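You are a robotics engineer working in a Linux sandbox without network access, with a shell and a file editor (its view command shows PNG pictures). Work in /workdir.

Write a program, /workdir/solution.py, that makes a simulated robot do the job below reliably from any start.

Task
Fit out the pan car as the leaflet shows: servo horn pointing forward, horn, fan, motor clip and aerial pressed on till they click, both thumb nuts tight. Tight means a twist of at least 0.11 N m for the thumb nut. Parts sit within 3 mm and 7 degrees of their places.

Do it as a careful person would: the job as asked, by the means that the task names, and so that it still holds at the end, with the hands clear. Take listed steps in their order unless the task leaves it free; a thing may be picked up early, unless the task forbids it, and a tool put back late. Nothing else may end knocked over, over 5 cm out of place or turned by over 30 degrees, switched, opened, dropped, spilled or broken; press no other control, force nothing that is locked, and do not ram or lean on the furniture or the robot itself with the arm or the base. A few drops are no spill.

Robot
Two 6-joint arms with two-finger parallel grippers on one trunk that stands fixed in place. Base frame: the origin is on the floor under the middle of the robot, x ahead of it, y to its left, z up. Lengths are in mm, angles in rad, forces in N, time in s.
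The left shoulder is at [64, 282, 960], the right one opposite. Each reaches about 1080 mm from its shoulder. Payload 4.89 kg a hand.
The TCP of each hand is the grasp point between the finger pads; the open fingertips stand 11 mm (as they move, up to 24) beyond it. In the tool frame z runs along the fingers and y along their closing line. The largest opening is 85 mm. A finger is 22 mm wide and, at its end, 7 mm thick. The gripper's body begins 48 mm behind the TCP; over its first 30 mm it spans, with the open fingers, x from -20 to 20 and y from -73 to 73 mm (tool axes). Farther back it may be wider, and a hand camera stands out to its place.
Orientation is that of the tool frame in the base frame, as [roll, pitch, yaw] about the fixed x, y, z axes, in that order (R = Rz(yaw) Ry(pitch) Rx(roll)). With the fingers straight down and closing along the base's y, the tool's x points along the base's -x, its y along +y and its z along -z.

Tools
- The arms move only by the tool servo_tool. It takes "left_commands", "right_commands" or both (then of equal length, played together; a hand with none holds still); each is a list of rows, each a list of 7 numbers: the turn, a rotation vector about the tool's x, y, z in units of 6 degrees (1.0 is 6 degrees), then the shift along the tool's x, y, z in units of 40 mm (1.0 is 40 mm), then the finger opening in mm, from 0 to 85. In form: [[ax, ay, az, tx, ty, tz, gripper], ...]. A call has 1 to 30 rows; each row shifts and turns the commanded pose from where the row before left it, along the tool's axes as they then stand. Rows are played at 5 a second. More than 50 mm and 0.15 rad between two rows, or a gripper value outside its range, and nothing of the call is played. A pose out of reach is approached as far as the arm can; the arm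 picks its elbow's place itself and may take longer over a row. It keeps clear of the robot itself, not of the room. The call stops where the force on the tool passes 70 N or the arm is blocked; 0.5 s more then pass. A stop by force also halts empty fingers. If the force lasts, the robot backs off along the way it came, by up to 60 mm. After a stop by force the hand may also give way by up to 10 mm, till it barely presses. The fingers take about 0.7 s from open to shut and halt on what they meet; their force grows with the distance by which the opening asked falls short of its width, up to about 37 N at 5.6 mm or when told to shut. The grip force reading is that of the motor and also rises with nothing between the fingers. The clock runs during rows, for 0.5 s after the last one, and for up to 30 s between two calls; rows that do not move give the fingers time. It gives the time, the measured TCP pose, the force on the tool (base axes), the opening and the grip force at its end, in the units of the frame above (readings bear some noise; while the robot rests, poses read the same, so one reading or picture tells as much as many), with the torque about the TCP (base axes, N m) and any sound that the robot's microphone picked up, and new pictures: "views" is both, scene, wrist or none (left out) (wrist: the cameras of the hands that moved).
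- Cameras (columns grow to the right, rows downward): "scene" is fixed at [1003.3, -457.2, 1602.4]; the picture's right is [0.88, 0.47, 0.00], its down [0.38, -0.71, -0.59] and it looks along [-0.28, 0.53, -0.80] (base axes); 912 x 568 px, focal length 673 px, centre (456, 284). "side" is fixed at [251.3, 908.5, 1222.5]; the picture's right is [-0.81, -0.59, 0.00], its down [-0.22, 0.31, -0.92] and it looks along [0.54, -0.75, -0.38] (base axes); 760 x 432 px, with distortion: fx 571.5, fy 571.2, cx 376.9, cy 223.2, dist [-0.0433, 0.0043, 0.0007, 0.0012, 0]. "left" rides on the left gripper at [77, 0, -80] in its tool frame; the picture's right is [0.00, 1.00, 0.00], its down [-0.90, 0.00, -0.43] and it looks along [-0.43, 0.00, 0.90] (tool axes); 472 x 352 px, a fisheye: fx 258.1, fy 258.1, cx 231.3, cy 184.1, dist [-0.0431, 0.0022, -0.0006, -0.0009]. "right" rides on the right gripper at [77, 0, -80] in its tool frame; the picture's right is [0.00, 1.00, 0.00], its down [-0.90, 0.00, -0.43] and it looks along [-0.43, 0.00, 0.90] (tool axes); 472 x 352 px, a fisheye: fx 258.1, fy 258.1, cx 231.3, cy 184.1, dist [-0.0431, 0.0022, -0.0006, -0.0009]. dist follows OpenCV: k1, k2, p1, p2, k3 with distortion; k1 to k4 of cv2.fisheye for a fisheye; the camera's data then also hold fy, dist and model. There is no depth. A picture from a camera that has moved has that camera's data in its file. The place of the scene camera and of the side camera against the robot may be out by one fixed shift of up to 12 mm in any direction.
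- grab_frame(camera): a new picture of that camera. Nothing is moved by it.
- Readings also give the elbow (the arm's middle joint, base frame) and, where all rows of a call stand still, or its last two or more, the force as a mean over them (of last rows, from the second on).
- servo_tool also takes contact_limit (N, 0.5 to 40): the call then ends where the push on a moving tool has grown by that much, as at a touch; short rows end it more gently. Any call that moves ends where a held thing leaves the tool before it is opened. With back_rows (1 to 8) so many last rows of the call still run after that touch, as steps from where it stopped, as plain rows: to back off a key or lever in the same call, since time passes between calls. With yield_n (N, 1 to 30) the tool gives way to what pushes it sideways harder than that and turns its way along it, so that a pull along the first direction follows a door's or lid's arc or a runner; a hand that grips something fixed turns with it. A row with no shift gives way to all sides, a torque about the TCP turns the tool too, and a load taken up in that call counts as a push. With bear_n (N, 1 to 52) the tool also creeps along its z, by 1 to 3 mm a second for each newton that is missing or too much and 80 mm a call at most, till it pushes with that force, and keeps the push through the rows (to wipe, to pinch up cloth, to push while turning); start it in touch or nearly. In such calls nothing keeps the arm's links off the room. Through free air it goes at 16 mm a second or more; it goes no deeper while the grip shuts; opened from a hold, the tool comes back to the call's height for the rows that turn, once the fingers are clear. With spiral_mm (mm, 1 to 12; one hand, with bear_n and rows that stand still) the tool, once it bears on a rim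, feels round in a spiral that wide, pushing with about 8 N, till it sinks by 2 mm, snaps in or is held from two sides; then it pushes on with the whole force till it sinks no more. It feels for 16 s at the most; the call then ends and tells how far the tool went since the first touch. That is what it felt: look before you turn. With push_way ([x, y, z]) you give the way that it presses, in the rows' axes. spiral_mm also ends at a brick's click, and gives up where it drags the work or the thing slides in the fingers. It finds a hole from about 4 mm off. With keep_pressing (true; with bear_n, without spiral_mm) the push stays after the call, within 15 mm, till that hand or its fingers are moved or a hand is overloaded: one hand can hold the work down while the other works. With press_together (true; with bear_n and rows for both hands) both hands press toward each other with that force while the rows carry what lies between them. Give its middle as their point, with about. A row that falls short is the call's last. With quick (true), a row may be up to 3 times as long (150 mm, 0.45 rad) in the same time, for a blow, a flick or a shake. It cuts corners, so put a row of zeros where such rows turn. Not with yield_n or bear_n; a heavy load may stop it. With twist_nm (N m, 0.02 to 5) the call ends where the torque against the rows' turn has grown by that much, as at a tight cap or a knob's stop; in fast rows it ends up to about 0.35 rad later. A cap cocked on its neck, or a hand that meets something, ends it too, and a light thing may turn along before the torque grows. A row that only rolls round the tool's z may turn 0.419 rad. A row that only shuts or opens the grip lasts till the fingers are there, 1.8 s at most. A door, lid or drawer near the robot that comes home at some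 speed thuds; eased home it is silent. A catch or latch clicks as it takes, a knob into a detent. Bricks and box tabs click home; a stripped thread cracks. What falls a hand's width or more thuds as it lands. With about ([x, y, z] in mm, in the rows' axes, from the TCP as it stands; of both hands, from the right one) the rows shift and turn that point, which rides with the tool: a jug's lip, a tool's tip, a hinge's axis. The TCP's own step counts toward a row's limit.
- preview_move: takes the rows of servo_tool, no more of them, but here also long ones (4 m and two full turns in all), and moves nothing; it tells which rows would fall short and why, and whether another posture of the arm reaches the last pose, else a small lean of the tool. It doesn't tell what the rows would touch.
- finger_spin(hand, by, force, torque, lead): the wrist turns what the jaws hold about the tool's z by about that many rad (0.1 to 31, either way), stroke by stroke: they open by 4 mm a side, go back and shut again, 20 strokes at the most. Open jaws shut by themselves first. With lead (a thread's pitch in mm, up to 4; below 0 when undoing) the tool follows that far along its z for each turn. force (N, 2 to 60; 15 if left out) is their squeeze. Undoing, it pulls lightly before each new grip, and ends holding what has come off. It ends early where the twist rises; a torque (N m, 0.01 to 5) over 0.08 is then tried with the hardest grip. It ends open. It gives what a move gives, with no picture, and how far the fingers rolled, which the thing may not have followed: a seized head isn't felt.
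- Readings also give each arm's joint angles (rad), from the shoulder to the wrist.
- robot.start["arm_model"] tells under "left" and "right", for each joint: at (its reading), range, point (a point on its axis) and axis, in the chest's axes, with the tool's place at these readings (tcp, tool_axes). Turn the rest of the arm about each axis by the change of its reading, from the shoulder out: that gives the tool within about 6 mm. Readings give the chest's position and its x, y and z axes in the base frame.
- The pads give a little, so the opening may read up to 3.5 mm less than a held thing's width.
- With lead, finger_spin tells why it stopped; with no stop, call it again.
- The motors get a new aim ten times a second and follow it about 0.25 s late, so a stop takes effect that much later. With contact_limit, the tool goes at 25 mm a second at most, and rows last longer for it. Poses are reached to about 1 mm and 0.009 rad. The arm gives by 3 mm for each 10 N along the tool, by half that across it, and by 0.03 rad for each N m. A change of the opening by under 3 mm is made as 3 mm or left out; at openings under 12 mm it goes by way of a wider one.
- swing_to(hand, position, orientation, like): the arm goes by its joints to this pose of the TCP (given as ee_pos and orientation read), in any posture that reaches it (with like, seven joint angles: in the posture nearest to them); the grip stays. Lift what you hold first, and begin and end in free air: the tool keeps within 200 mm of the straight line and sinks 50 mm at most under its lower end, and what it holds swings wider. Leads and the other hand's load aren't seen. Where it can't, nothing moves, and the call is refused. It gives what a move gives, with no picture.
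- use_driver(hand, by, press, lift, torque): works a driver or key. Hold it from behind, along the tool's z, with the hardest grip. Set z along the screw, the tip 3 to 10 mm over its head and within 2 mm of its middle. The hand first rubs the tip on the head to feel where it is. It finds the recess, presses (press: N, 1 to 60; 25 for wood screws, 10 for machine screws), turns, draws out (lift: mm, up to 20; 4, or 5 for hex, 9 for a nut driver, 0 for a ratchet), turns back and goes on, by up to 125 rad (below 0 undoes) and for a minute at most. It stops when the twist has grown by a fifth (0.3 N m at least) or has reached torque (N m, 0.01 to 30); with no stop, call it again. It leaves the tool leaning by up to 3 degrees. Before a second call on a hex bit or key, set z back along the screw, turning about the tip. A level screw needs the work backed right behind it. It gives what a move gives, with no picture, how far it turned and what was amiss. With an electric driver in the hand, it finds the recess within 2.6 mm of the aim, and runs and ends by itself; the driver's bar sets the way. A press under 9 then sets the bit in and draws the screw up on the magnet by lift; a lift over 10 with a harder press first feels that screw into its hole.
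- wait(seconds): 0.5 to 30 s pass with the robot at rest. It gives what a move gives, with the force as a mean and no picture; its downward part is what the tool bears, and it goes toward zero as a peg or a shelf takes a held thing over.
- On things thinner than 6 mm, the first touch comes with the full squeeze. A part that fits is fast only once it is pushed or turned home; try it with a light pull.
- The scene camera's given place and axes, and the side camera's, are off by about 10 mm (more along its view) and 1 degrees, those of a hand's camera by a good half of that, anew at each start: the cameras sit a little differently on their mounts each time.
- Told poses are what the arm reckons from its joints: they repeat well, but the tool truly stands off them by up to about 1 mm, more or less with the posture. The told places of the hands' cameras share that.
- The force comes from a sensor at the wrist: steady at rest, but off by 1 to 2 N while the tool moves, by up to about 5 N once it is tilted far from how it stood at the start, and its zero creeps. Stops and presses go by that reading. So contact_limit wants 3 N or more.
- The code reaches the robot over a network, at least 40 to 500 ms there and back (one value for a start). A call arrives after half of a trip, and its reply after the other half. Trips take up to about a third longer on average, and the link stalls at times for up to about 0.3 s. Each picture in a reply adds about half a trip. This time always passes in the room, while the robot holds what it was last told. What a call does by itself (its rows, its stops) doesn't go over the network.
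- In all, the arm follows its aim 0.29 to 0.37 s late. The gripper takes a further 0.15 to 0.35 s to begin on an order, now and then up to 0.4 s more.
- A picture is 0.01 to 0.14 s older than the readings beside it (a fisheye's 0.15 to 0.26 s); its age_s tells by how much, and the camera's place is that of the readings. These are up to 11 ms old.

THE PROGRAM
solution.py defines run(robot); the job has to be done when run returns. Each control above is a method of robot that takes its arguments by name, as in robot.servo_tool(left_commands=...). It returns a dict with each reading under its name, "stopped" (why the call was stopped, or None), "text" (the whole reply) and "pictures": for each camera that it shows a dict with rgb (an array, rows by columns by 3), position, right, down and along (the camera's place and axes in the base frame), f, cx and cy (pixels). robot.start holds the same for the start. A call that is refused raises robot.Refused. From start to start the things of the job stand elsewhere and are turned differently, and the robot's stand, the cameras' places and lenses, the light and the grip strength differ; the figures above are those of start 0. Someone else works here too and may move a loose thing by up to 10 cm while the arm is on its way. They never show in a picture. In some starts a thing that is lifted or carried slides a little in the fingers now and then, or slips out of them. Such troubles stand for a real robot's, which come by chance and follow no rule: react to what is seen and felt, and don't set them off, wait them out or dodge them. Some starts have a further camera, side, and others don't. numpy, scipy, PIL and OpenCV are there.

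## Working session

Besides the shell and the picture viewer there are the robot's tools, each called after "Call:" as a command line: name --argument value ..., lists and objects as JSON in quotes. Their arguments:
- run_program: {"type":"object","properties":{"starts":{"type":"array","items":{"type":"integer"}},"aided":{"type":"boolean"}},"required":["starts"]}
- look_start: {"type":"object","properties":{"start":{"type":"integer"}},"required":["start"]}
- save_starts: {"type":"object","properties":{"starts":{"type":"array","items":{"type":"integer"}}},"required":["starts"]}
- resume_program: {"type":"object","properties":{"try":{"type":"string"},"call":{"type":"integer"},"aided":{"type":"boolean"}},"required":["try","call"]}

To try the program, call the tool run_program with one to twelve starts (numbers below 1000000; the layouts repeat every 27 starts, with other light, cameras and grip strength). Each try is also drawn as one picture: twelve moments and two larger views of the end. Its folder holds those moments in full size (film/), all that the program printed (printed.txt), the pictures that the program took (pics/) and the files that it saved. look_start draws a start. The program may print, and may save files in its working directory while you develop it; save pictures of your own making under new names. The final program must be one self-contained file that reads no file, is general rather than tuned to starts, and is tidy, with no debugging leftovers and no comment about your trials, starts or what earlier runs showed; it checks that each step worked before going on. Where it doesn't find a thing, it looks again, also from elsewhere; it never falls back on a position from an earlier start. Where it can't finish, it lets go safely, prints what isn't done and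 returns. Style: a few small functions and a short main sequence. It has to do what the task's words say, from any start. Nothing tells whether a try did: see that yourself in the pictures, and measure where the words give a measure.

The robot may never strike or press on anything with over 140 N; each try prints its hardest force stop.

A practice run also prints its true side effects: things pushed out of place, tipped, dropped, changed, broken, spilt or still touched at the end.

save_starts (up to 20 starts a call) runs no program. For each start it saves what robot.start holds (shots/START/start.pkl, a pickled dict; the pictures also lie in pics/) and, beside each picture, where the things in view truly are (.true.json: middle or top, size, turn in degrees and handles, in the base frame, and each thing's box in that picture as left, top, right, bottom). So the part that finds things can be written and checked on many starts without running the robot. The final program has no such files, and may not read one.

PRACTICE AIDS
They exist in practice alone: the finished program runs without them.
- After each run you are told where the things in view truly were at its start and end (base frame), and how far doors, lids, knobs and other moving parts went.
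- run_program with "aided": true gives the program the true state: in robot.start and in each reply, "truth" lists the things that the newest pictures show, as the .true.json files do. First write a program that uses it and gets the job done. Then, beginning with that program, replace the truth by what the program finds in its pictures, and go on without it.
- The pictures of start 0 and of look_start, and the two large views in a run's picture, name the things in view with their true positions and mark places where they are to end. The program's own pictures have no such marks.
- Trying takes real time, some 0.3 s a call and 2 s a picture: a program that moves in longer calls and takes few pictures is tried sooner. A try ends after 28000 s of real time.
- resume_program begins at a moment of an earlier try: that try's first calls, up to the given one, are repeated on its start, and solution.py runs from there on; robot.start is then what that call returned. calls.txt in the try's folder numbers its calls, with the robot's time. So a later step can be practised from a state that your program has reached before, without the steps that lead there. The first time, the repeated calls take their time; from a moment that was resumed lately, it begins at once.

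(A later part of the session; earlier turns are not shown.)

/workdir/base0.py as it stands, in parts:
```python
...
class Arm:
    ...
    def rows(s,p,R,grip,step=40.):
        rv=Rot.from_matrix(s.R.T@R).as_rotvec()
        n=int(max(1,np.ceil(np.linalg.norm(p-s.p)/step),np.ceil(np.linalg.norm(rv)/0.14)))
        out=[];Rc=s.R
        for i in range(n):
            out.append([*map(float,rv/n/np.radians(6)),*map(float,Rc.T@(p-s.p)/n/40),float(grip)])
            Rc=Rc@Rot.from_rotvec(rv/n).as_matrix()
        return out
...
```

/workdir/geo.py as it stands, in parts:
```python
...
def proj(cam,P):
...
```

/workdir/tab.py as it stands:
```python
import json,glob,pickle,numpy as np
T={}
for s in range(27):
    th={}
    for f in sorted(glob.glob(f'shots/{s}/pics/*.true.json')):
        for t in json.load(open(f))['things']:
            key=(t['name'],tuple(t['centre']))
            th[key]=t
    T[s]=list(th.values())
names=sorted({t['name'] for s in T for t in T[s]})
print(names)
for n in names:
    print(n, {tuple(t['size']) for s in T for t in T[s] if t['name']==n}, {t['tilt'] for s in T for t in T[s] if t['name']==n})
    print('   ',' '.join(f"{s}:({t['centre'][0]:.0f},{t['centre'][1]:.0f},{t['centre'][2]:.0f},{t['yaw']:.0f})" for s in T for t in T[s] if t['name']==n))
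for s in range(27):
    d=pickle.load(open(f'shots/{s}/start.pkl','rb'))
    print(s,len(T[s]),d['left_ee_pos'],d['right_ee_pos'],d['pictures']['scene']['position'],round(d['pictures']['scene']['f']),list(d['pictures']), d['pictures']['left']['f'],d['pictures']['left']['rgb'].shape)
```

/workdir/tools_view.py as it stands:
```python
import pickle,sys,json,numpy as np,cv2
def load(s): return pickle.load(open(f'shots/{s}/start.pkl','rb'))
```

Call:
run_program --starts '[0]'

```text
start 0: the program ran to its end; ended at 146 s after 65 calls; force stops 0; side effects: none; picture: runs/005_start0/film.png
truly, at the start (base frame, mm): pan car chassis middle [845.0, 216.0, 769.0], turned -90.0 degrees; steering servo middle [689.0, 465.0, 761.0], turned 0.0 degrees; radio receiver middle [666.0, 105.0, 748.0], turned 16.0 degrees; speed controller middle [670.0, 22.0, 752.0], turned 169.0 degrees; lap transponder middle [977.0, 362.0, 747.0], turned -42.0 degrees; short race battery middle [892.0, -10.0, 752.0], turned -89.0 degrees; battery strap middle [865.0, -122.0, 745.0], turned 172.0 degrees; foam bumper middle [950.0, 497.0, 749.0], turned -77.0 degrees; bumper brace middle [824.0, 545.0, 744.0], turned 153.0 degrees; brushless motor middle [742.0, -211.0, 758.0], turned -38.0 degrees; servo horn middle [986.0, 206.0, 745.0], turned -107.0 degrees; cooling fan middle [805.0, -136.0, 745.0], turned -153.0 degrees; motor clip middle [631.0, 219.0, 747.0], turned 76.0 degrees; aerial mast middle [704.0, 525.0, 782.0], turned -120.0 degrees; thumb nut middle [933.0, -103.0, 746.0], turned -33.0 degrees; thumb nut middle [912.0, -200.0, 746.0], turned -70.0 degrees
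truly, at the end (base frame, mm): pan car chassis middle [845.0, 216.0, 769.0], turned -90.0 degrees; steering servo middle [689.0, 465.0, 761.0], turned 0.0 degrees; radio receiver middle [666.0, 105.0, 748.0], turned 16.0 degrees; speed controller middle [670.0, 22.0, 752.0], turned 169.0 degrees; lap transponder middle [977.0, 362.0, 747.0], turned -42.0 degrees; short race battery middle [892.0, -10.0, 752.0], turned -89.0 degrees; battery strap middle [865.0, -122.0, 745.0], turned 172.0 degrees; foam bumper middle [950.0, 497.0, 749.0], turned -77.0 degrees; bumper brace middle [824.0, 545.0, 744.0], turned 153.0 degrees; brushless motor middle [742.0, -211.0, 758.0], turned -38.0 degrees; servo horn middle [986.0, 206.0, 745.0], turned -107.0 degrees; cooling fan middle [805.0, -136.0, 745.0], turned -153.0 degrees; motor clip middle [631.0, 219.0, 747.0], turned 76.0 degrees; aerial mast middle [704.0, 525.0, 782.0], turned -120.0 degrees; thumb nut middle [933.0, -103.0, 746.0], turned -33.0 degrees; thumb nut middle [912.0, -200.0, 746.0], turned -70.0 degrees
t [0.4  0.02 0.1 ] F [0.0, 0.0, -0.4] w 85.1 None
left t 103.1 to [845.  326.6 821.5] err [ 0.4 -0.1 -0.1] rot [-0.29  0.21 -0.41] F [0.0, 0.1, 0.1] w 85.1 None
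left t 104.8 to [845.  386.6 821.5] err [-0.2  0.  -0.6] rot [ 0.   -0.32  0.33] F [-0.1, -0.3, 0.2] w 85.1 None
left t 107.7 to [813.3 368.3 821.5] err [ 0.1 -0.3  0.4] rot [0.17 0.23 0.03] F [0.1, 0.1, -0.1] w 85.1 None
left t 109.5 to [813.3 308.3 821.5] err [-0.6 -0.2  0.3] rot [-0.33  0.06 -0.02] F [-0.1, 0.5, 0.0] w 85.1 None
left t 111.3 to [813.3 248.3 821.5] err [-0.1  0.4  0.4] rot [ 0.04  0.24 -0.02] F [0.0, 0.0, -0.2] w 85.1 None
left t 113.0 to [813.3 188.3 821.5] err [-0.1 -0.4 -0.9] rot [ 0.28 -0.16  0.03] F [-0.2, 0.4, -0.1] w 85.1 None
left t 114.8 to [813.3 128.3 821.5] err [0.4 0.  1. ] rot [-0.14 -0.31 -0.08] F [-0.2, 0.2, -0.1] w 85.1 None
left t 117.8 to [845.   77.9 827.2] err [-0.5  0.3 -0.6] rot [ 0.1   0.08 -0.14] F [-0.8, 0.3, -0.2] w 85.1 None
left t 119.7 to [845.  137.9 827.2] err [ 0.   0.2 -0.5] rot [ 0.1   0.08 -0.03] F [-0.5, 0.0, 0.2] w 85.1 None
left t 121.4 to [845.  197.9 827.2] err [0.  0.5 0. ] rot [ 0.1   0.08 -0.03] F [-0.7, 0.0, 0.0] w 85.1 None
left t 123.1 to [845.  257.9 827.2] err [ 0.3 -0.8 -0.6] rot [-0.31 -0.08 -0.05] F [-0.9, 0.2, 0.0] w 85.1 None
left t 124.9 to [845.  317.9 827.2] err [-0.6  0.1  0.4] rot [ 0.21  0.08 -0.03] F [-0.6, 0.4, 0.3] w 85.1 None
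left t 128.6 to [812.9 110.  827.2] err [ 1.2 -0.4  0.4] rot [-0.34 -0.21  0.45] F [-0.3, 0.6, -1.1] w 85.1 None
left t 130.3 to [812.9 170.  827.2] err [0.1 0.9 0.3] rot [ 0.08 -0.04 -0.05] F [-0.1, 0.4, -0.9] w 85.1 None
left t 132.0 to [812.9 230.  827.2] err [ 0.6 -0.7 -0.5] rot [ 0.08 -0.04 -0.05] F [-0.7, 0.5, -1.1] w 85.1 None
left t 133.7 to [812.9 290.  827.2] err [-0.3  0.4  0.1] rot [-0.08  0.36 -0.13] F [-0.2, 0.3, -0.9] w 85.1 None
left t 135.4 to [812.9 350.  827.2] err [ 0.3 -0.3 -0.4] rot [ 0.19 -0.1  -0.12] F [0.2, -0.2, -1.0] w 85.1 None
left t 139.1 to [845.  142.1 827.2] err [0.  0.2 0.8] rot [-0.27 -0.08  0.17] F [0.8, 0.0, -0.4] w 85.1 None
left t 140.8 to [845.  202.1 827.2] err [0.4 0.3 0. ] rot [0.19 0.08 0.15] F [0.6, 0.0, -0.5] w 85.1 None
left t 142.5 to [845.  262.1 827.2] err [ 0.4 -0.7  0.5] rot [-0.21 -0.19 -0.42] F [0.5, -0.1, -0.3] w 85.1 None
left t 144.3 to [845.  322.1 827.2] err [-0.2  0.2 -0.7] rot [0.31 0.08 0.03] F [0.4, 0.2, -0.2] w 85.1 None
left t 146.0 to [845.  382.1 827.2] err [-0.3  0.5 -0.1] rot [-0.33  0.24  0.07] F [0.3, -0.1, -0.4] w 85.1 None
```

```bash
cd /workdir; grep -v '^left t\|^right t' runs/005_start0/printed.txt; python3 - <<'E'
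import pickle,numpy as np,cv2
from geo import *
log=pickle.load(open('runs/005_start0/log.pkl','rb'))
bl=np.array([1034.,369,741]);ex=np.array([23.,-420,0]);ey=np.array([156.,8,258])
T={}
for tag,r in log:
    if tag[0]!='leaf':continue
    c=list(r['pictures'].values())[0]
    u,v=np.meshgrid(tag[1]+np.linspace(-.115,.115,580),tag[2]+np.linspace(.16,-.16,580))
    q=proj(c,(bl+u[...,None]*ex+v[...,None]*ey).reshape(-1,3)).reshape(580,580,2).astype(np.float32)
    im=cv2.remap(c['rgb'][:,:,::-1],q[...,0],q[...,1],cv2.INTER_CUBIC).astype(float)
    im=np.clip(im/np.percentile(im,90,axis=(0,1)),0,1)**0.7*255
    T[tag[1:]]=im.astype(np.uint8)
U=[0.11,0.3,0.5,0.7,0.89];V=[0.72,0.44,0.15]
g=lambda n:T[(U[(n-1)%5],V[(n-1)//5])]
cv2.imwrite('v/a.png',np.vstack([np.hstack([g(2),g(3),g(4)]),np.hstack([g(5),g(6),g(7)])]))
cv2.imwrite('v/b.png',np.vstack([np.hstack([g(8),g(9),g(10)]),np.hstack([g(12),g(14),g(15)])]))
E
```

```text
0.11 0.72 (112, 0, 80)
0.11 0.44 (96, 0, 80)
0.11 0.15 (128, 0, 50)
0.3 0.72 (128, 0, 80)
0.3 0.44 (96, 0, 80)
0.3 0.15 (128, 0, 50)
0.5 0.72 (144, -10, 80)
0.5 0.44 (112, -10, 70)
0.5 0.15 (128, 0, 50)
0.7 0.72 (176, -10, 80)
0.7 0.44 (136, -10, 80)
0.7 0.15 (136, 0, 60)
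0.89 0.72 (200, -20, 80)
0.89 0.44 (168, 20, 80)
0.89 0.15 (152, 20, 60)
```

View /workdir/v/a.png

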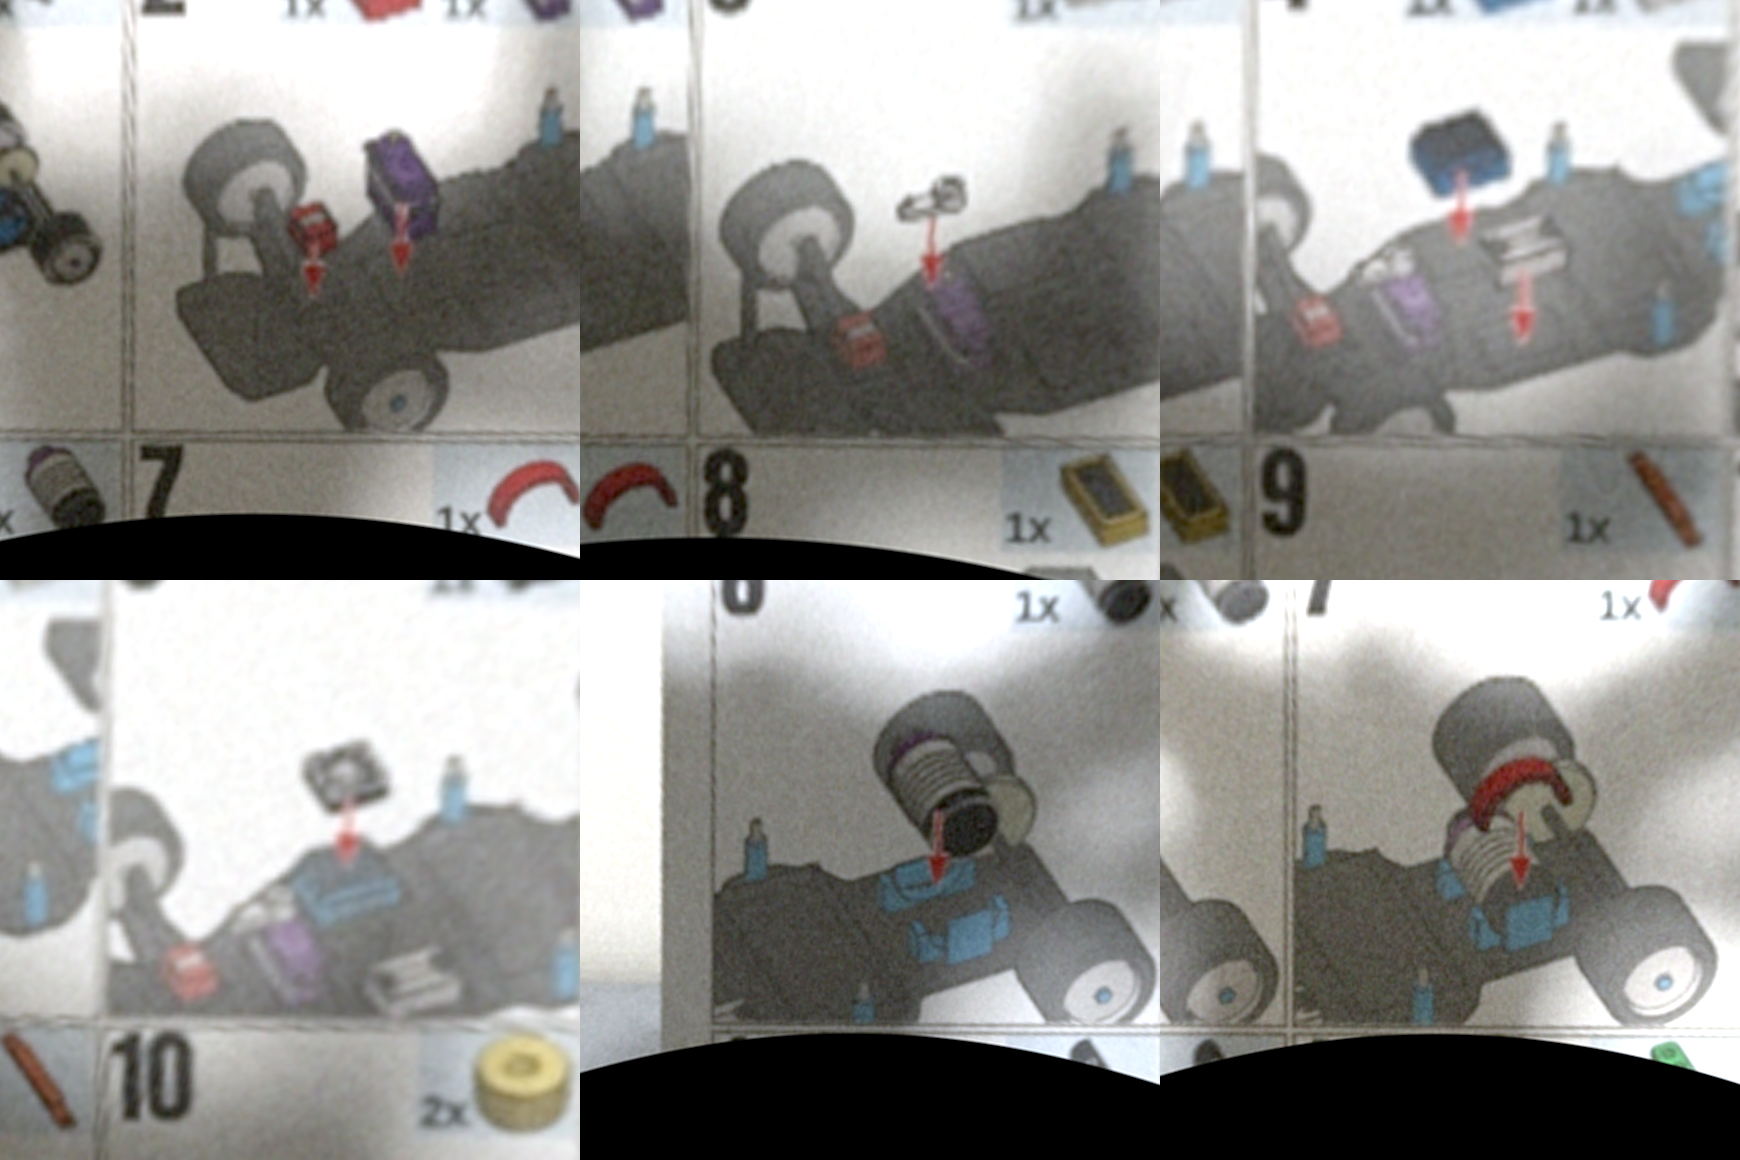

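View /workdir/v/b.png

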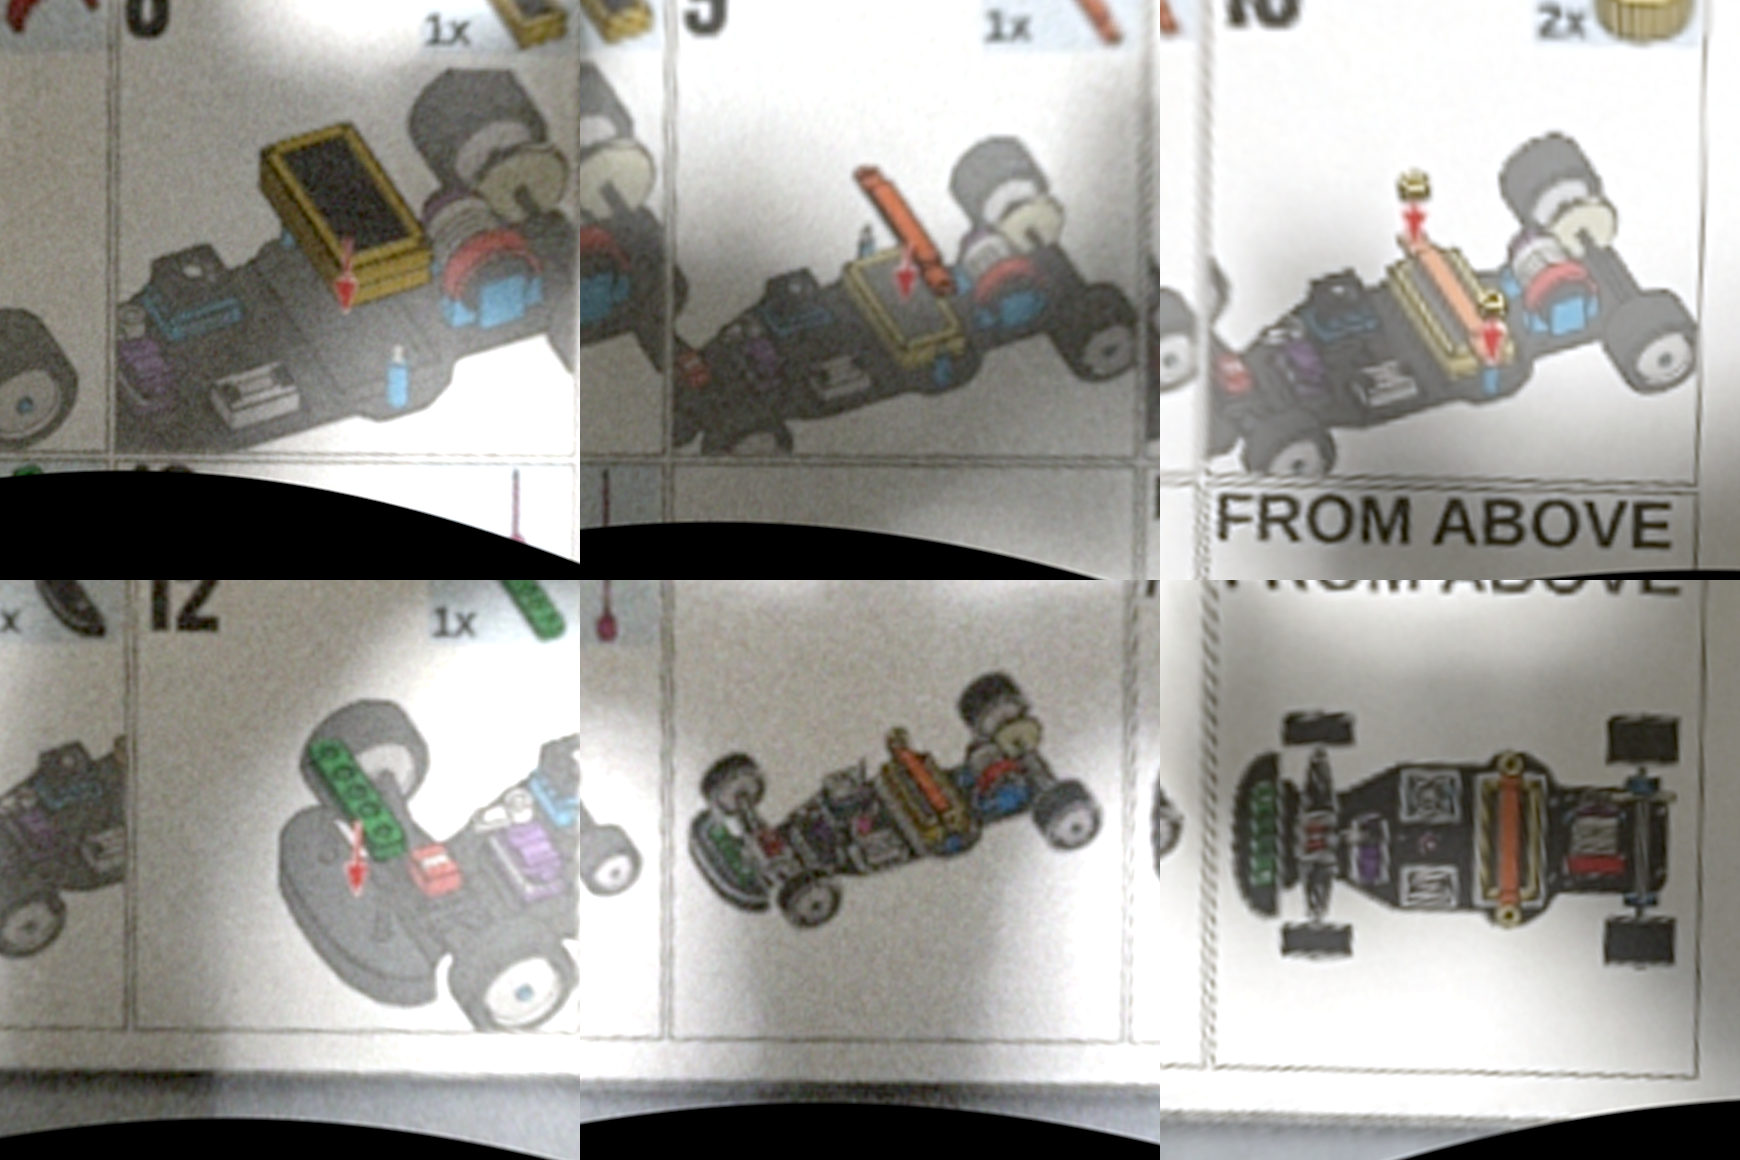

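```bash
cd /workdir
python3 - <<'E'
import pickle,numpy as np,cv2
log=pickle.load(open('runs/005_start0/log.pkl','rb'))
C=[r['pictures']['left']['rgb'][:,:,::-1] for t,r in log if t=='car']
print(len(C))
idx=[10,11,12,13,14,15,35,36,37,38,39,30,31,40,43,44]
ims=[(np.clip(C[i]/200.,0,1)**0.6*255).astype(np.uint8) for i in idx]
cv2.imwrite('v/a.png',np.vstack([np.hstack(ims[i*4:i*4+4]) for i in range(4)]))
E
```

```text
45
```

View /workdir/v/a.png

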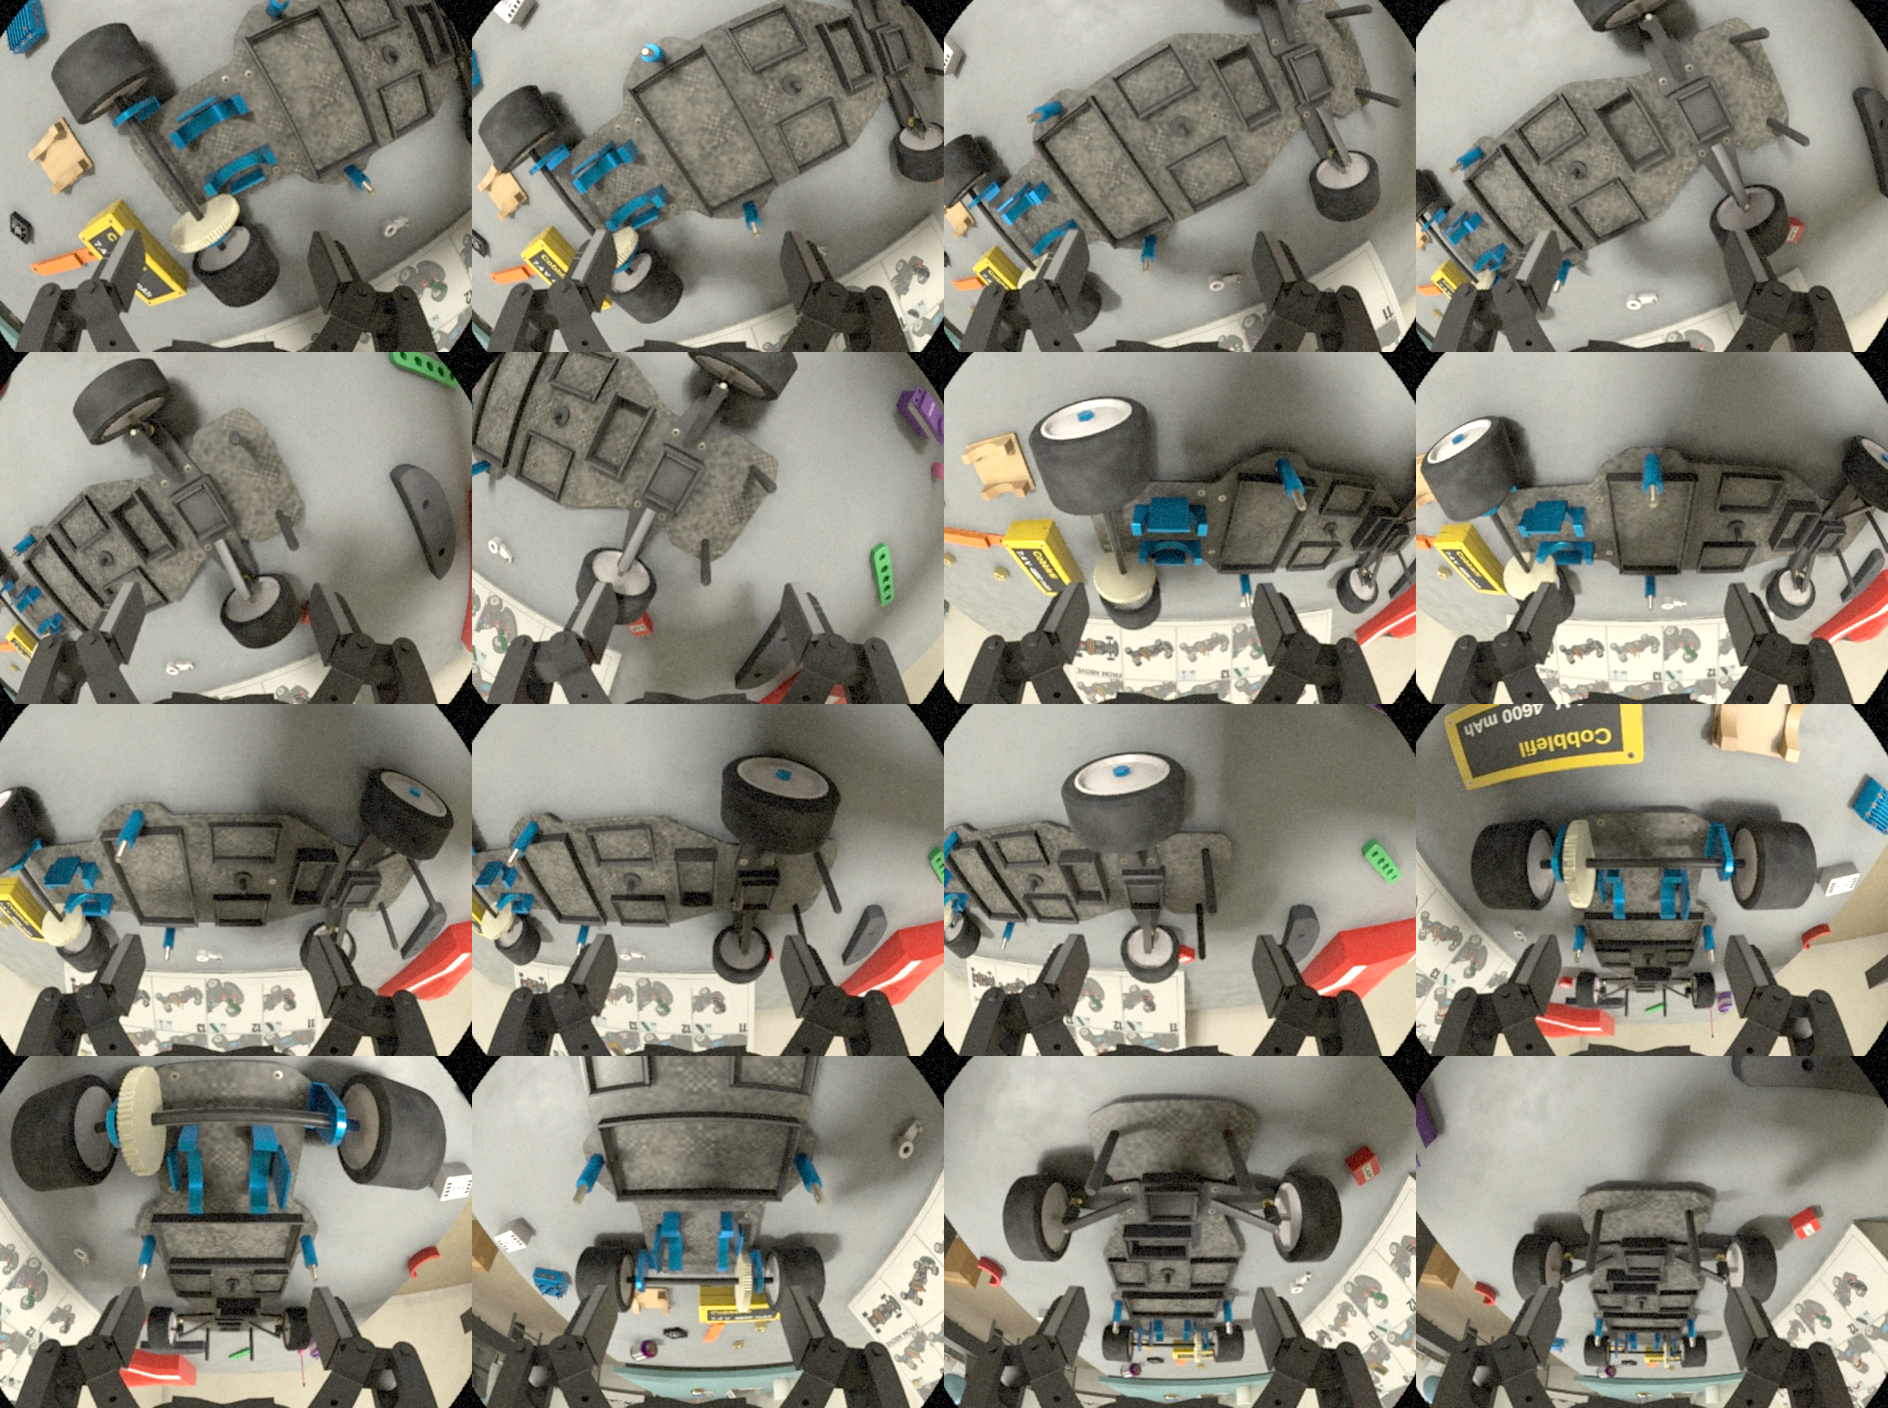

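```bash
cd /workdir; cat > ba.py <<'E'
import pickle,numpy as np,cv2,sys
from scipy.spatial.transform import Rotation as Rot
from scipy.optimize import least_squares
from scipy.sparse import lil_matrix
def rpy(o): return Rot.from_euler('xyz',o).as_matrix()
def frames(log,side,sel=lambda t:True):
    F=[]
    for t,r in log:
        if side in r['pictures'] and sel(t):
            c=r['pictures'][side]
            F.append(dict(tag=t,cam=c,rgb=c['rgb'],C=np.array(c['position']),A=np.array([c['right'],c['down'],c['along']]).T,p=np.array(r[side+'_ee_pos']),R=rpy(r[side+'_orientation']),w=r[side+'_gripper_width'],q=r[side+'_joint angles']))
    return F
K0=np.array([258.1,231.3,184.1,-0.0431,0.0022])
def pix(X,K=K0):
    r=np.hypot(X[...,0],X[...,1])+1e-9;t=np.arctan2(r,X[...,2]);t2=t*t
    s=K[0]*t*(1+t2*(K[3]+t2*(K[4]+t2*(-0.0006-0.0009*t2))))/r
    return np.stack([K[1]+s*X[...,0],K[2]+s*X[...,1]],-1)
def unpix(uv,K=K0):
    q=(uv-K[1:3])/K[0];rd=np.linalg.norm(q,axis=-1)+1e-9;t=rd.copy()
    for _ in range(8):
        t2=t*t;t=rd/(1+t2*(K[3]+t2*(K[4]+t2*(-0.0006-0.0009*t2))))
    return np.concatenate([q*(np.sin(t)/rd)[...,None],np.cos(t)[...,None]],-1)
def adj(f,h): return f['C']+f['A']@h[:3],f['A']@Rot.from_rotvec(h[3:6]/100).as_matrix()
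def run(F,free_K=False,per=0.0):
    sift=cv2.SIFT_create(contrastThreshold=0.012)
    for f in F:
        g=cv2.cvtColor(f['rgb'],cv2.COLOR_RGB2GRAY);g=(np.sqrt(cv2.GaussianBlur(g,(0,0),0.6)/255.)*255).astype(np.uint8)
        m=np.zeros_like(g);cv2.circle(m,(231,184),235,255,-1);m[225:,:165]=0;m[225:,300:]=0;m[335:]=0
        kp,de=sift.detectAndCompute(g,m);k=[i for i,p in enumerate(kp) if p.size<14]
        f['uv']=np.array([kp[i].pt for i in k])-0.25;d=de[k];f['de']=np.sqrt(d/d.sum(1,keepdims=True));f['d']=unpix(f['uv'])
    M=[]
    for i in range(len(F)):
        for j in range(i):
            S=F[i]['de']@F[j]['de'].T;o=np.argsort(-S,1)[:,:2];a=np.arange(len(S))
            d=np.sqrt(np.maximum(2-2*S[a[:,None],o],0));ok=(d[:,0]<0.75*d[:,1])&(S.argmax(0)[o[:,0]]==a)
            M+=[(i,j,x,o[x,0]) for x in a[ok]]
    M=np.array(M);D1=np.array([F[i]['d'][a] for i,j,a,b in M]);D2=np.array([F[j]['d'][b] for i,j,a,b in M])
    def epi(h):
        CA=[adj(f,h) for f in F];C=np.array([c for c,a in CA]);A=np.array([a for c,a in CA])
        u=np.einsum('nij,nj->ni',A[M[:,0]],D1);v=np.einsum('nij,nj->ni',A[M[:,1]],D2);b=C[M[:,1]]-C[M[:,0]]
        n1=np.cross(b,u);n2=np.cross(b,v)
        return 258*(n1*v).sum(1)/np.sqrt((n1**2).sum(1)+(n2**2).sum(1)+1e-9)
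    h=np.zeros(6)
    for s in (5,2,0.7): h=least_squares(epi,h,loss='cauchy',f_scale=s).x
    e=epi(h);ok=abs(e)<1.5;print('matches',len(M),ok.sum(),'h',h.round(2),'med',np.median(abs(e[ok])))
    par={}
    def find(a):
        while par.setdefault(a,a)!=a:a=par[a]
        return a
    for i,j,a,b in M[ok]:par[find((i,a))]=find((j,b))
    T={}
    for k in list(par):T.setdefault(find(k),[]).append(k)
    obs=[];X=[];CA=[adj(f,h) for f in F]
    for t in T.values():
        if len(t)<3 or len({i for i,a in t})<len(t):continue
        N=np.zeros((3,3));b=np.zeros(3)
        for i,a in t:
            d=CA[i][1]@F[i]['d'][a];m=np.eye(3)-np.outer(d,d);N+=m;b+=m@CA[i][0]
        x=np.linalg.solve(N,b)
        if max(np.linalg.norm(pix((x-CA[i][0])@CA[i][1])-F[i]['uv'][a]) for i,a in t)<3 and np.linalg.norm(x-CA[t[0][0]][0])<500:
            obs+=[(i,len(X),*F[i]['uv'][a]) for i,a in t];X.append(x)
    obs=np.array(obs);X=np.array(X);I=obs[:,0].astype(int);J=obs[:,1].astype(int);n=len(F)
    C0=np.array([f['C'] for f in F]);A0=np.array([f['A'] for f in F]);P0=np.array([f['p'] for f in F])
    def cams(x):
        h=x[:6];e=x[11:11+6*n].reshape(n,6)*per;E=Rot.from_rotvec(e[:,3:]/500).as_matrix()
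        C=C0+A0@h[:3];return P0+np.einsum('nij,nj->ni',E,C-P0)+e[:,:3],E@A0@Rot.from_rotvec(h[3:6]/100).as_matrix(),K0+x[6:11]*[1,1,1,.01,.01]*free_K
    def res(x):
        C,A,K=cams(x);Y=x[11+6*n:].reshape(-1,3)
        return np.r_[(pix(np.einsum('ni,nij->nj',Y[J]-C[I],A[I]),K)-obs[:,2:]).ravel(),x[6:11]*0.02,x[11:11+6*n]*0.3]
    x=np.r_[h,np.zeros(5+6*n),X.ravel()]
    from scipy.sparse import csr_matrix,diags,identity
    from scipy.sparse.linalg import spsolve
    m=2*len(obs);I2=np.repeat(I,2);J2=np.repeat(J,2)
    for it in range(12):
        r=res(x);rows=[];cols=[];vals=[]
        def add(idx,col):
            y=x.copy();y[idx]+=1e-4;d=(res(y)-r)[:m]/1e-4;rows.append(np.arange(m));cols.append(col);vals.append(d)
        for k in range(11):add([k],np.full(m,k))
        for k in range(6):add(11+k+6*np.arange(n),11+k+6*I2)
        for k in range(3):add(11+6*n+k+3*np.arange(len(X)),11+6*n+k+3*J2)
        rows.append(m+np.arange(5+6*n));cols.append(6+np.arange(5+6*n));vals.append(np.r_[[0.02]*5,[0.3]*6*n])
        Jm=csr_matrix((np.concatenate(vals),(np.concatenate(rows),np.concatenate(cols))),shape=(len(r),len(x)))
        w=1/(1+(r/0.5)**2);w[m:]=1
        x=x-spsolve((Jm.T@diags(w)@Jm+1e-6*identity(len(x))).tocsc(),Jm.T@(w*r))
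    r=res(x)[:m];C,A,K=cams(x)
    print('pts',len(X),'obs',len(obs),'med',np.median(abs(r)).round(3),'h',x[:6].round(2),'K',K.round(4),'frame sd',(x[11:11+6*n].reshape(n,6).std(0)*per).round(2))
    return C,A,K,x[11+6*n:].reshape(-1,3),x
if __name__=='__main__':
    log=pickle.load(open('runs/005_start0/log.pkl','rb'))
    F=frames(log,'left',lambda t:t=='car')
    m=np.array([f['R'].T@(f['C']-f['p']) for f in F]);print(m.mean(0),m.std(0))
    m=np.array([f['R'].T@f['A'] for f in F]);print(m.mean(0).round(4),m.std(0).max())
    run(F);run(F,True);run(F,True,0.4);C,A,K,X,x=run(F,False,0.4)
    for f,c,a in zip(F,C,A):f['C2']=c;f['A2']=a
    pickle.dump((F,X),open('car0.pkl','wb'))
    k=(X[:,0]>790)&(X[:,0]<900)&(X[:,1]>60)&(X[:,1]<390);print(np.histogram(X[k,2],np.arange(738,760,0.5))[0])
E
time python3 ba.py
```

```text
[ 76.86602593  -0.09265348 -79.88587194] [0.68376906 0.66398141 0.21518342]
[[ 4.000e-04 -9.028e-01 -4.301e-01]
 [ 1.000e+00  3.000e-04  4.000e-04]
 [-3.000e-04 -4.301e-01  9.028e-01]] 0.0007793347754138648
matches 35272 27709 h [ 2.69 -0.85 -8.66 -0.54  0.05 -0.09] med 0.24806409120418466
pts 1906 obs 11298 med 0.186 h [ 2.75 -0.89 -8.62 -0.54  0.02 -0.11] K [ 2.581e+02  2.313e+02  1.841e+02 -4.310e-02  2.200e-03] frame sd [0. 0. 0. 0. 0. 0.]
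matches 35272 27709 h [ 2.69 -0.85 -8.66 -0.54  0.05 -0.09] med 0.24806409120418466
pts 1906 obs 11298 med 0.181 h [ 2.75 -1.12 -9.28 -0.65  0.47 -0.06] K [ 2.593763e+02  2.324312e+02  1.841312e+02 -4.490000e-02  1.200000e-03] frame sd [0. 0. 0. 0. 0. 0.]
matches 35272 27709 h [ 2.69 -0.85 -8.66 -0.54  0.05 -0.09] med 0.24806409120418466
pts 1906 obs 11298 med 0.138 h [ 2.7  -0.95 -9.02 -0.58  0.27 -0.06] K [ 2.590398e+02  2.318543e+02  1.841285e+02 -4.600000e-02  2.800000e-03] frame sd [0.14 0.18 0.33 0.23 0.18 0.27]
matches 35272 27709 h [ 2.69 -0.85 -8.66 -0.54  0.05 -0.09] med 0.24806409120418466
pts 1906 obs 11298 med 0.139 h [ 2.72 -0.7  -8.62 -0.47  0.04 -0.07] K [ 2.581e+02  2.313e+02  1.841e+02 -4.310e-02  2.200e-03] frame sd [0.15 0.18 0.33 0.26 0.19 0.26]
[  0   1   0   0   0   1   1   3   0   0   1   1   1   1   2   7   9   9
  18  54 174 742 216  85  30  29  20  21  15  14  15  15  11   7   7   2
   7   6   4   4   6   3   1]
real	3m0.626s
user	4m6.549s
sys	0m4.300s
```

```bash
cd /workdir; python3 - <<'E'
from ba import *
log=pickle.load(open('runs/005_start0/log.pkl','rb'))
F=frames(log,'left')
np.set_printoptions(suppress=True,linewidth=200)
A0=np.array([[0,-.9031,-.4294],[1,0,0],[0,-.4294,.9031]])
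for f in F[::3]:
    print(f['p'],(f['C']-f['p']-f['R']@[77,0,-80]).round(2),(Rot.from_matrix(f['A']@(f['R']@A0).T).as_rotvec()*1000).round(1),np.round(f['q'],2))
from tools_view import *
for s in range(6):
    d=load(s)
    for side in('left','right'):
        c=d['pictures'][side];R=rpy(d[side+'_orientation'])
        print(s,side,(c['position']-d[side+'_ee_pos']-R@[77,0,-80]).round(2),(Rot.from_matrix(np.array([c['right'],c['down'],c['along']]).T@(R@A0).T).as_rotvec()*1000).round(1),c['cx'],c['cy'],c['dist'],(np.array(d['arm_model'][side]['tcp'])+d['chest position']-d[side+'_ee_pos']).round(1))
E
```

```text
[1130.6  329.5 1007. ] [ 0.47 -0.84  0.01] [0.4 0.3 0.8] [-0.05  1.45  0.    0.28  3.12  1.52 -0.01]
[1119.3  249.2 1009.6] [ 0.54 -0.85  0.  ] [0.4 0.4 0.5] [0.05 1.46 0.   0.25 3.1  1.62 0.  ]
[1109.4  173.4 1012.1] [ 0.42 -0.87 -0.03] [-0.2 -0.4 -0.9] [ 0.09  1.46  0.    0.24  3.09  1.48 -0.02]
[1081.2   94.6 1018.5] [ 0.55 -0.67 -0.17] [-0.  -0.1  1.5] [0.18 1.42 0.   0.3  3.12 1.58 0.  ]
[1068.3   37.2 1022.3] [ 0.43 -0.97  0.12] [-0.1 -0.4  0. ] [ 0.21  1.46  0.    0.22  3.08  1.43 -0.02]
[813.4 211.3 821.4] [ 0.37 -0.54 -0.21] [-1.3  1.9  0.5] [ 0.1   0.86  0.    1.18  2.03  1.57 -2.52]
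[845.  314.1 821.2] [ 0.57 -1.3  -0.1 ] [-0.1  0.2  1.3] [-0.04  0.88  0.    1.14  2.02  1.57 -1.6 ]
[844.7 133.5 821.7] [ 0.5  -0.94  0.15] [-0.6 -0.8  1.6] [ 0.19  0.99  0.    0.92  1.91  1.57 -1.38]
[876.6 151.8 821.9] [ 0.39 -0.77 -0.05] [ 0.1  1.  -0. ] [ 0.16  1.06  0.    0.78  1.84  1.57 -0.36]
[876.6 331.7 821.4] [ 0.45 -0.77 -0.03] [ 1.1  0.1 -0.1] [-0.06  0.95  0.    0.99  1.94  1.57 -0.58]
[876.4 247.8 822.1] [ 0.78 -0.47 -0.2 ] [ 0.7 -0.2  0.4] [0.04 0.98 0.   0.93 1.91 1.57 0.57]
[845.  146.7 821.3] [ 0.4  -0.76 -0.15] [ 1.9  0.6 -0.3] [0.17 0.97 0.   0.95 1.93 1.57 1.75]
[845.4 326.5 821.4] [ 0.26 -0.7  -0.48] [0.7 1.1 0.6] [-0.05  0.88  0.    1.14  2.01  1.57  1.51]
[812.7 308.1 821.8] [ 0.55 -0.84  0.15] [0.7 1.4 0.8] [-0.03  0.8   0.    1.27  2.08  1.56  2.59]
[813.7 128.3 822.5] [ 0.51 -0.91 -0.26] [ 0.5  2.2 -0.6] [0.2  0.91 0.   1.07 1.99 1.57 2.82]
[845.  198.4 827.2] [ 0.5  -0.64 -0.39] [ 1.4  1.4 -0.2] [0.23 1.04 0.   0.84 1.77 2.   1.83]
[814.1 109.6 827.6] [ 0.54 -1.03 -0.18] [ 0.4 -0.6 -0.1] [0.26 0.82 0.   1.42 2.67 1.68 0.24]
[812.6 290.4 827.3] [ 0.64 -0.99 -0.02] [-0.1  0.1  1.1] [-0.01  0.72  0.    1.63  2.78  1.57 -0.01]
[845.4 202.4 827.2] [ 0.6  -1.06 -0.01] [-0.9  0.4  1.1] [-0.02  0.9   0.    1.14  2.03  1.14 -1.59]
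[844.7 382.6 827.1] [ 0.67 -0.82 -0.17] [-0.9  1.4  0.8] [-0.26  0.88  0.    1.16  1.91  1.14 -1.85]
0 left [ 0.8  -0.69  0.1 ] [0.6 0.  1.3] 231.3 184.1 [-0.0431  0.0022 -0.0006 -0.0009] [0.2 0.2 0.1]
0 right [ 0.3  -0.98  0.2 ] [-0.5  0.2  0.7] 231.3 184.1 [-0.0431  0.0022 -0.0006 -0.0009] [-0.1  0.   0.3]
1 left [ 0.9  0.1 -0.1] [-0.8 -1.1 -0.1] 231.3 184.1 [-0.0431  0.0022 -0.0006 -0.0009] [ 0.  -0.1 -0.2]
1 right [1.4  0.34 0.  ] [ 0.  -0.2  0.9] 231.3 184.1 [-0.0431  0.0022 -0.0006 -0.0009] [ 0.2  0.2 -0.3]
2 left [-1.14  0.17  0.05] [ 0.  -3.5  0.1] 231.3 184.1 [-0.0431  0.0022 -0.0006 -0.0009] [-0.1 -0.1  0.1]
2 right [-0.8   0.22  0.1 ] [ 0.1 -3.4  1. ] 231.3 184.1 [-0.0431  0.0022 -0.0006 -0.0009] [-0.1  0.   0.1]
3 left [ 0.5  0.5 -0.2] [ 0.9 -1.7 -1.4] 231.3 184.1 [-0.0431  0.0022 -0.0006 -0.0009] [ 0.1 -0.1  0. ]
3 right [0.6  0.76 0.  ] [ 0.4 -1.7 -1.6] 231.3 184.1 [-0.0431  0.0022 -0.0006 -0.0009] [-0.1  0.2 -0.2]
4 left [-0.9  -0.28 -0.2 ] [ 0.8 -1.   0. ] 231.3 184.1 [-0.0431  0.0022 -0.0006 -0.0009] [ 0.   0.  -0.2]
4 right [-1.2  -0.21 -0.1 ] [ 0.7 -1.4 -0. ] 231.3 184.1 [-0.0431  0.0022 -0.0006 -0.0009] [ 0.   0.1 -0.1]
5 left [0.94 0.68 0.05] [-2.6 -2.1 -0.3] 231.3 184.1 [-0.0431  0.0022 -0.0006 -0.0009] [-0.2  0.2  0.1]
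5 right [0.64 0.49 0.15] [-2.3 -3.5  0.3] 231.3 184.1 [-0.0431  0.0022 -0.0006 -0.0009] [-0.1  0.1  0.2]
```

```bash
cd /workdir; python3 - <<'E'
from ba import *
np.set_printoptions(suppress=True,linewidth=200,precision=2)
F,X=pickle.load(open('car0.pkl','rb'))
A0=np.array([[0,-.9031,-.4294],[1,0,0],[0,-.4294,.9031]])
for name in('cam','tcp'):
    def res(x):
        o=[]
        for f in F:
            C,A=(f['C'],f['A']) if name=='cam' else (f['p']+f['R']@[77,0,-80],f['R']@A0)
            G=Rot.from_rotvec(x[9:12]/1000).as_matrix();G2=Rot.from_rotvec(x[12:15]/1000).as_matrix();c0=np.array([845,216,760])
            C2=G@(C+A@x[:3]-c0)+c0+x[6:9];A2=G@A@Rot.from_rotvec(x[3:6]/100).as_matrix()
            o.append(np.r_[C2+A2[:,2]*110-f['C2']-f['A2'][:,2]*110,Rot.from_matrix(A2@f['A2'].T).as_rotvec()*100])
        return np.array(o)
    x=least_squares(lambda x:res(x).ravel(),np.zeros(15)).x;print(name,x,res(x).std(0))
    if name=='cam':
        r=res(x)
        for f,e in list(zip(F,r))[::2]:print(f['p'],e)
k=(X[:,0]>800)&(X[:,0]<890)&(X[:,1]>60)&(X[:,1]<390)&(abs(X[:,2]-748.7)<1)
print(np.linalg.lstsq(np.c_[X[k,:2]-[845,216],np.ones(k.sum())],X[k,2],rcond=None)[0]*[1000,1000,1])
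E
```

```text
cam [ 2.68 -0.72 -8.6  -0.47  0.07 -0.11 -0.01  0.02  0.01  0.58  0.13 -0.53  0.    0.    0.  ] [0.14 0.18 0.32 0.05 0.04 0.05]
[813.4  91.1 823.1] [-0.03  0.07 -0.03 -0.05  0.06  0.11]
[813.4 211.3 821.4] [-0.15  0.27  0.05  0.02  0.07  0.04]
[813.6 331.6 822.5] [-0.03 -0.31 -0.15  0.    0.   -0.01]
[845.2 252.4 821.4] [-0.1   0.13  0.29  0.02  0.05 -0.01]
[844.7 133.5 821.7] [ 0.4  -0.05  0.27  0.01  0.   -0.02]
[876.5  91.7 820.6] [ 0.01  0.01  0.04  0.14 -0.03 -0.03]
[876.6 211.8 821.5] [ 0.03 -0.16  0.06  0.08  0.02  0.02]
[876.6 331.7 821.4] [-0.07  0.11 -0.15  0.01 -0.01 -0.08]
[876.4 308.1 820.9] [ 0.1   0.19 -0.12  0.08 -0.06  0.06]
[877.1 188.5 821.4] [-0.1   0.06 -0.1   0.08 -0.01  0.04]
[845.  146.7 821.3] [-0.05 -0.15 -0.12  0.1   0.02 -0.05]
[845.2 266.6 821.7] [ 0.05  0.08 -0.09  0.14  0.01 -0.  ]
[844.8 386.6 820.9] [-0.04  0.03 -0.12  0.07  0.02 -0.01]
[812.7 308.1 821.8] [ 0.13 -0.05  0.23  0.02 -0.01  0.08]
[813.2 187.9 820.6] [-0.19  0.28  0.21  0.01 -0.07 -0.03]
[844.5  78.2 826.6] [ 0.02  0.08  0.01  0.05 -0.02  0.04]
[845.  198.4 827.2] [ 0.05  0.16 -0.14  0.09  0.02 -0.06]
[844.4 318.  827.6] [-0.13  0.28 -0.36  0.03 -0.05 -0.06]
[813.  170.9 827.5] [ 0.04 -0.08 -0.02  0.03  0.06 -0.01]
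[812.6 290.4 827.3] [ 0.1  -0.08 -0.12  0.05  0.06 -0.09]
[845.  142.3 828. ] [-0.01 -0.11 -0.1   0.08  0.08  0.05]
[845.4 261.4 827.7] [ 0.13 -0.04  0.16  0.18  0.01 -0.02]
[844.7 382.6 827.1] [-0.02  0.43 -0.03  0.09  0.01 -0.07]
tcp [ 2.67 -0.69 -8.49 -0.56  0.11 -0.15  0.39 -0.75 -0.01  0.74  0.87 -0.62  0.    0.    0.  ] [0.14 0.18 0.3  0.08 0.07 0.09]
[ -1.01   0.15 748.77]
```

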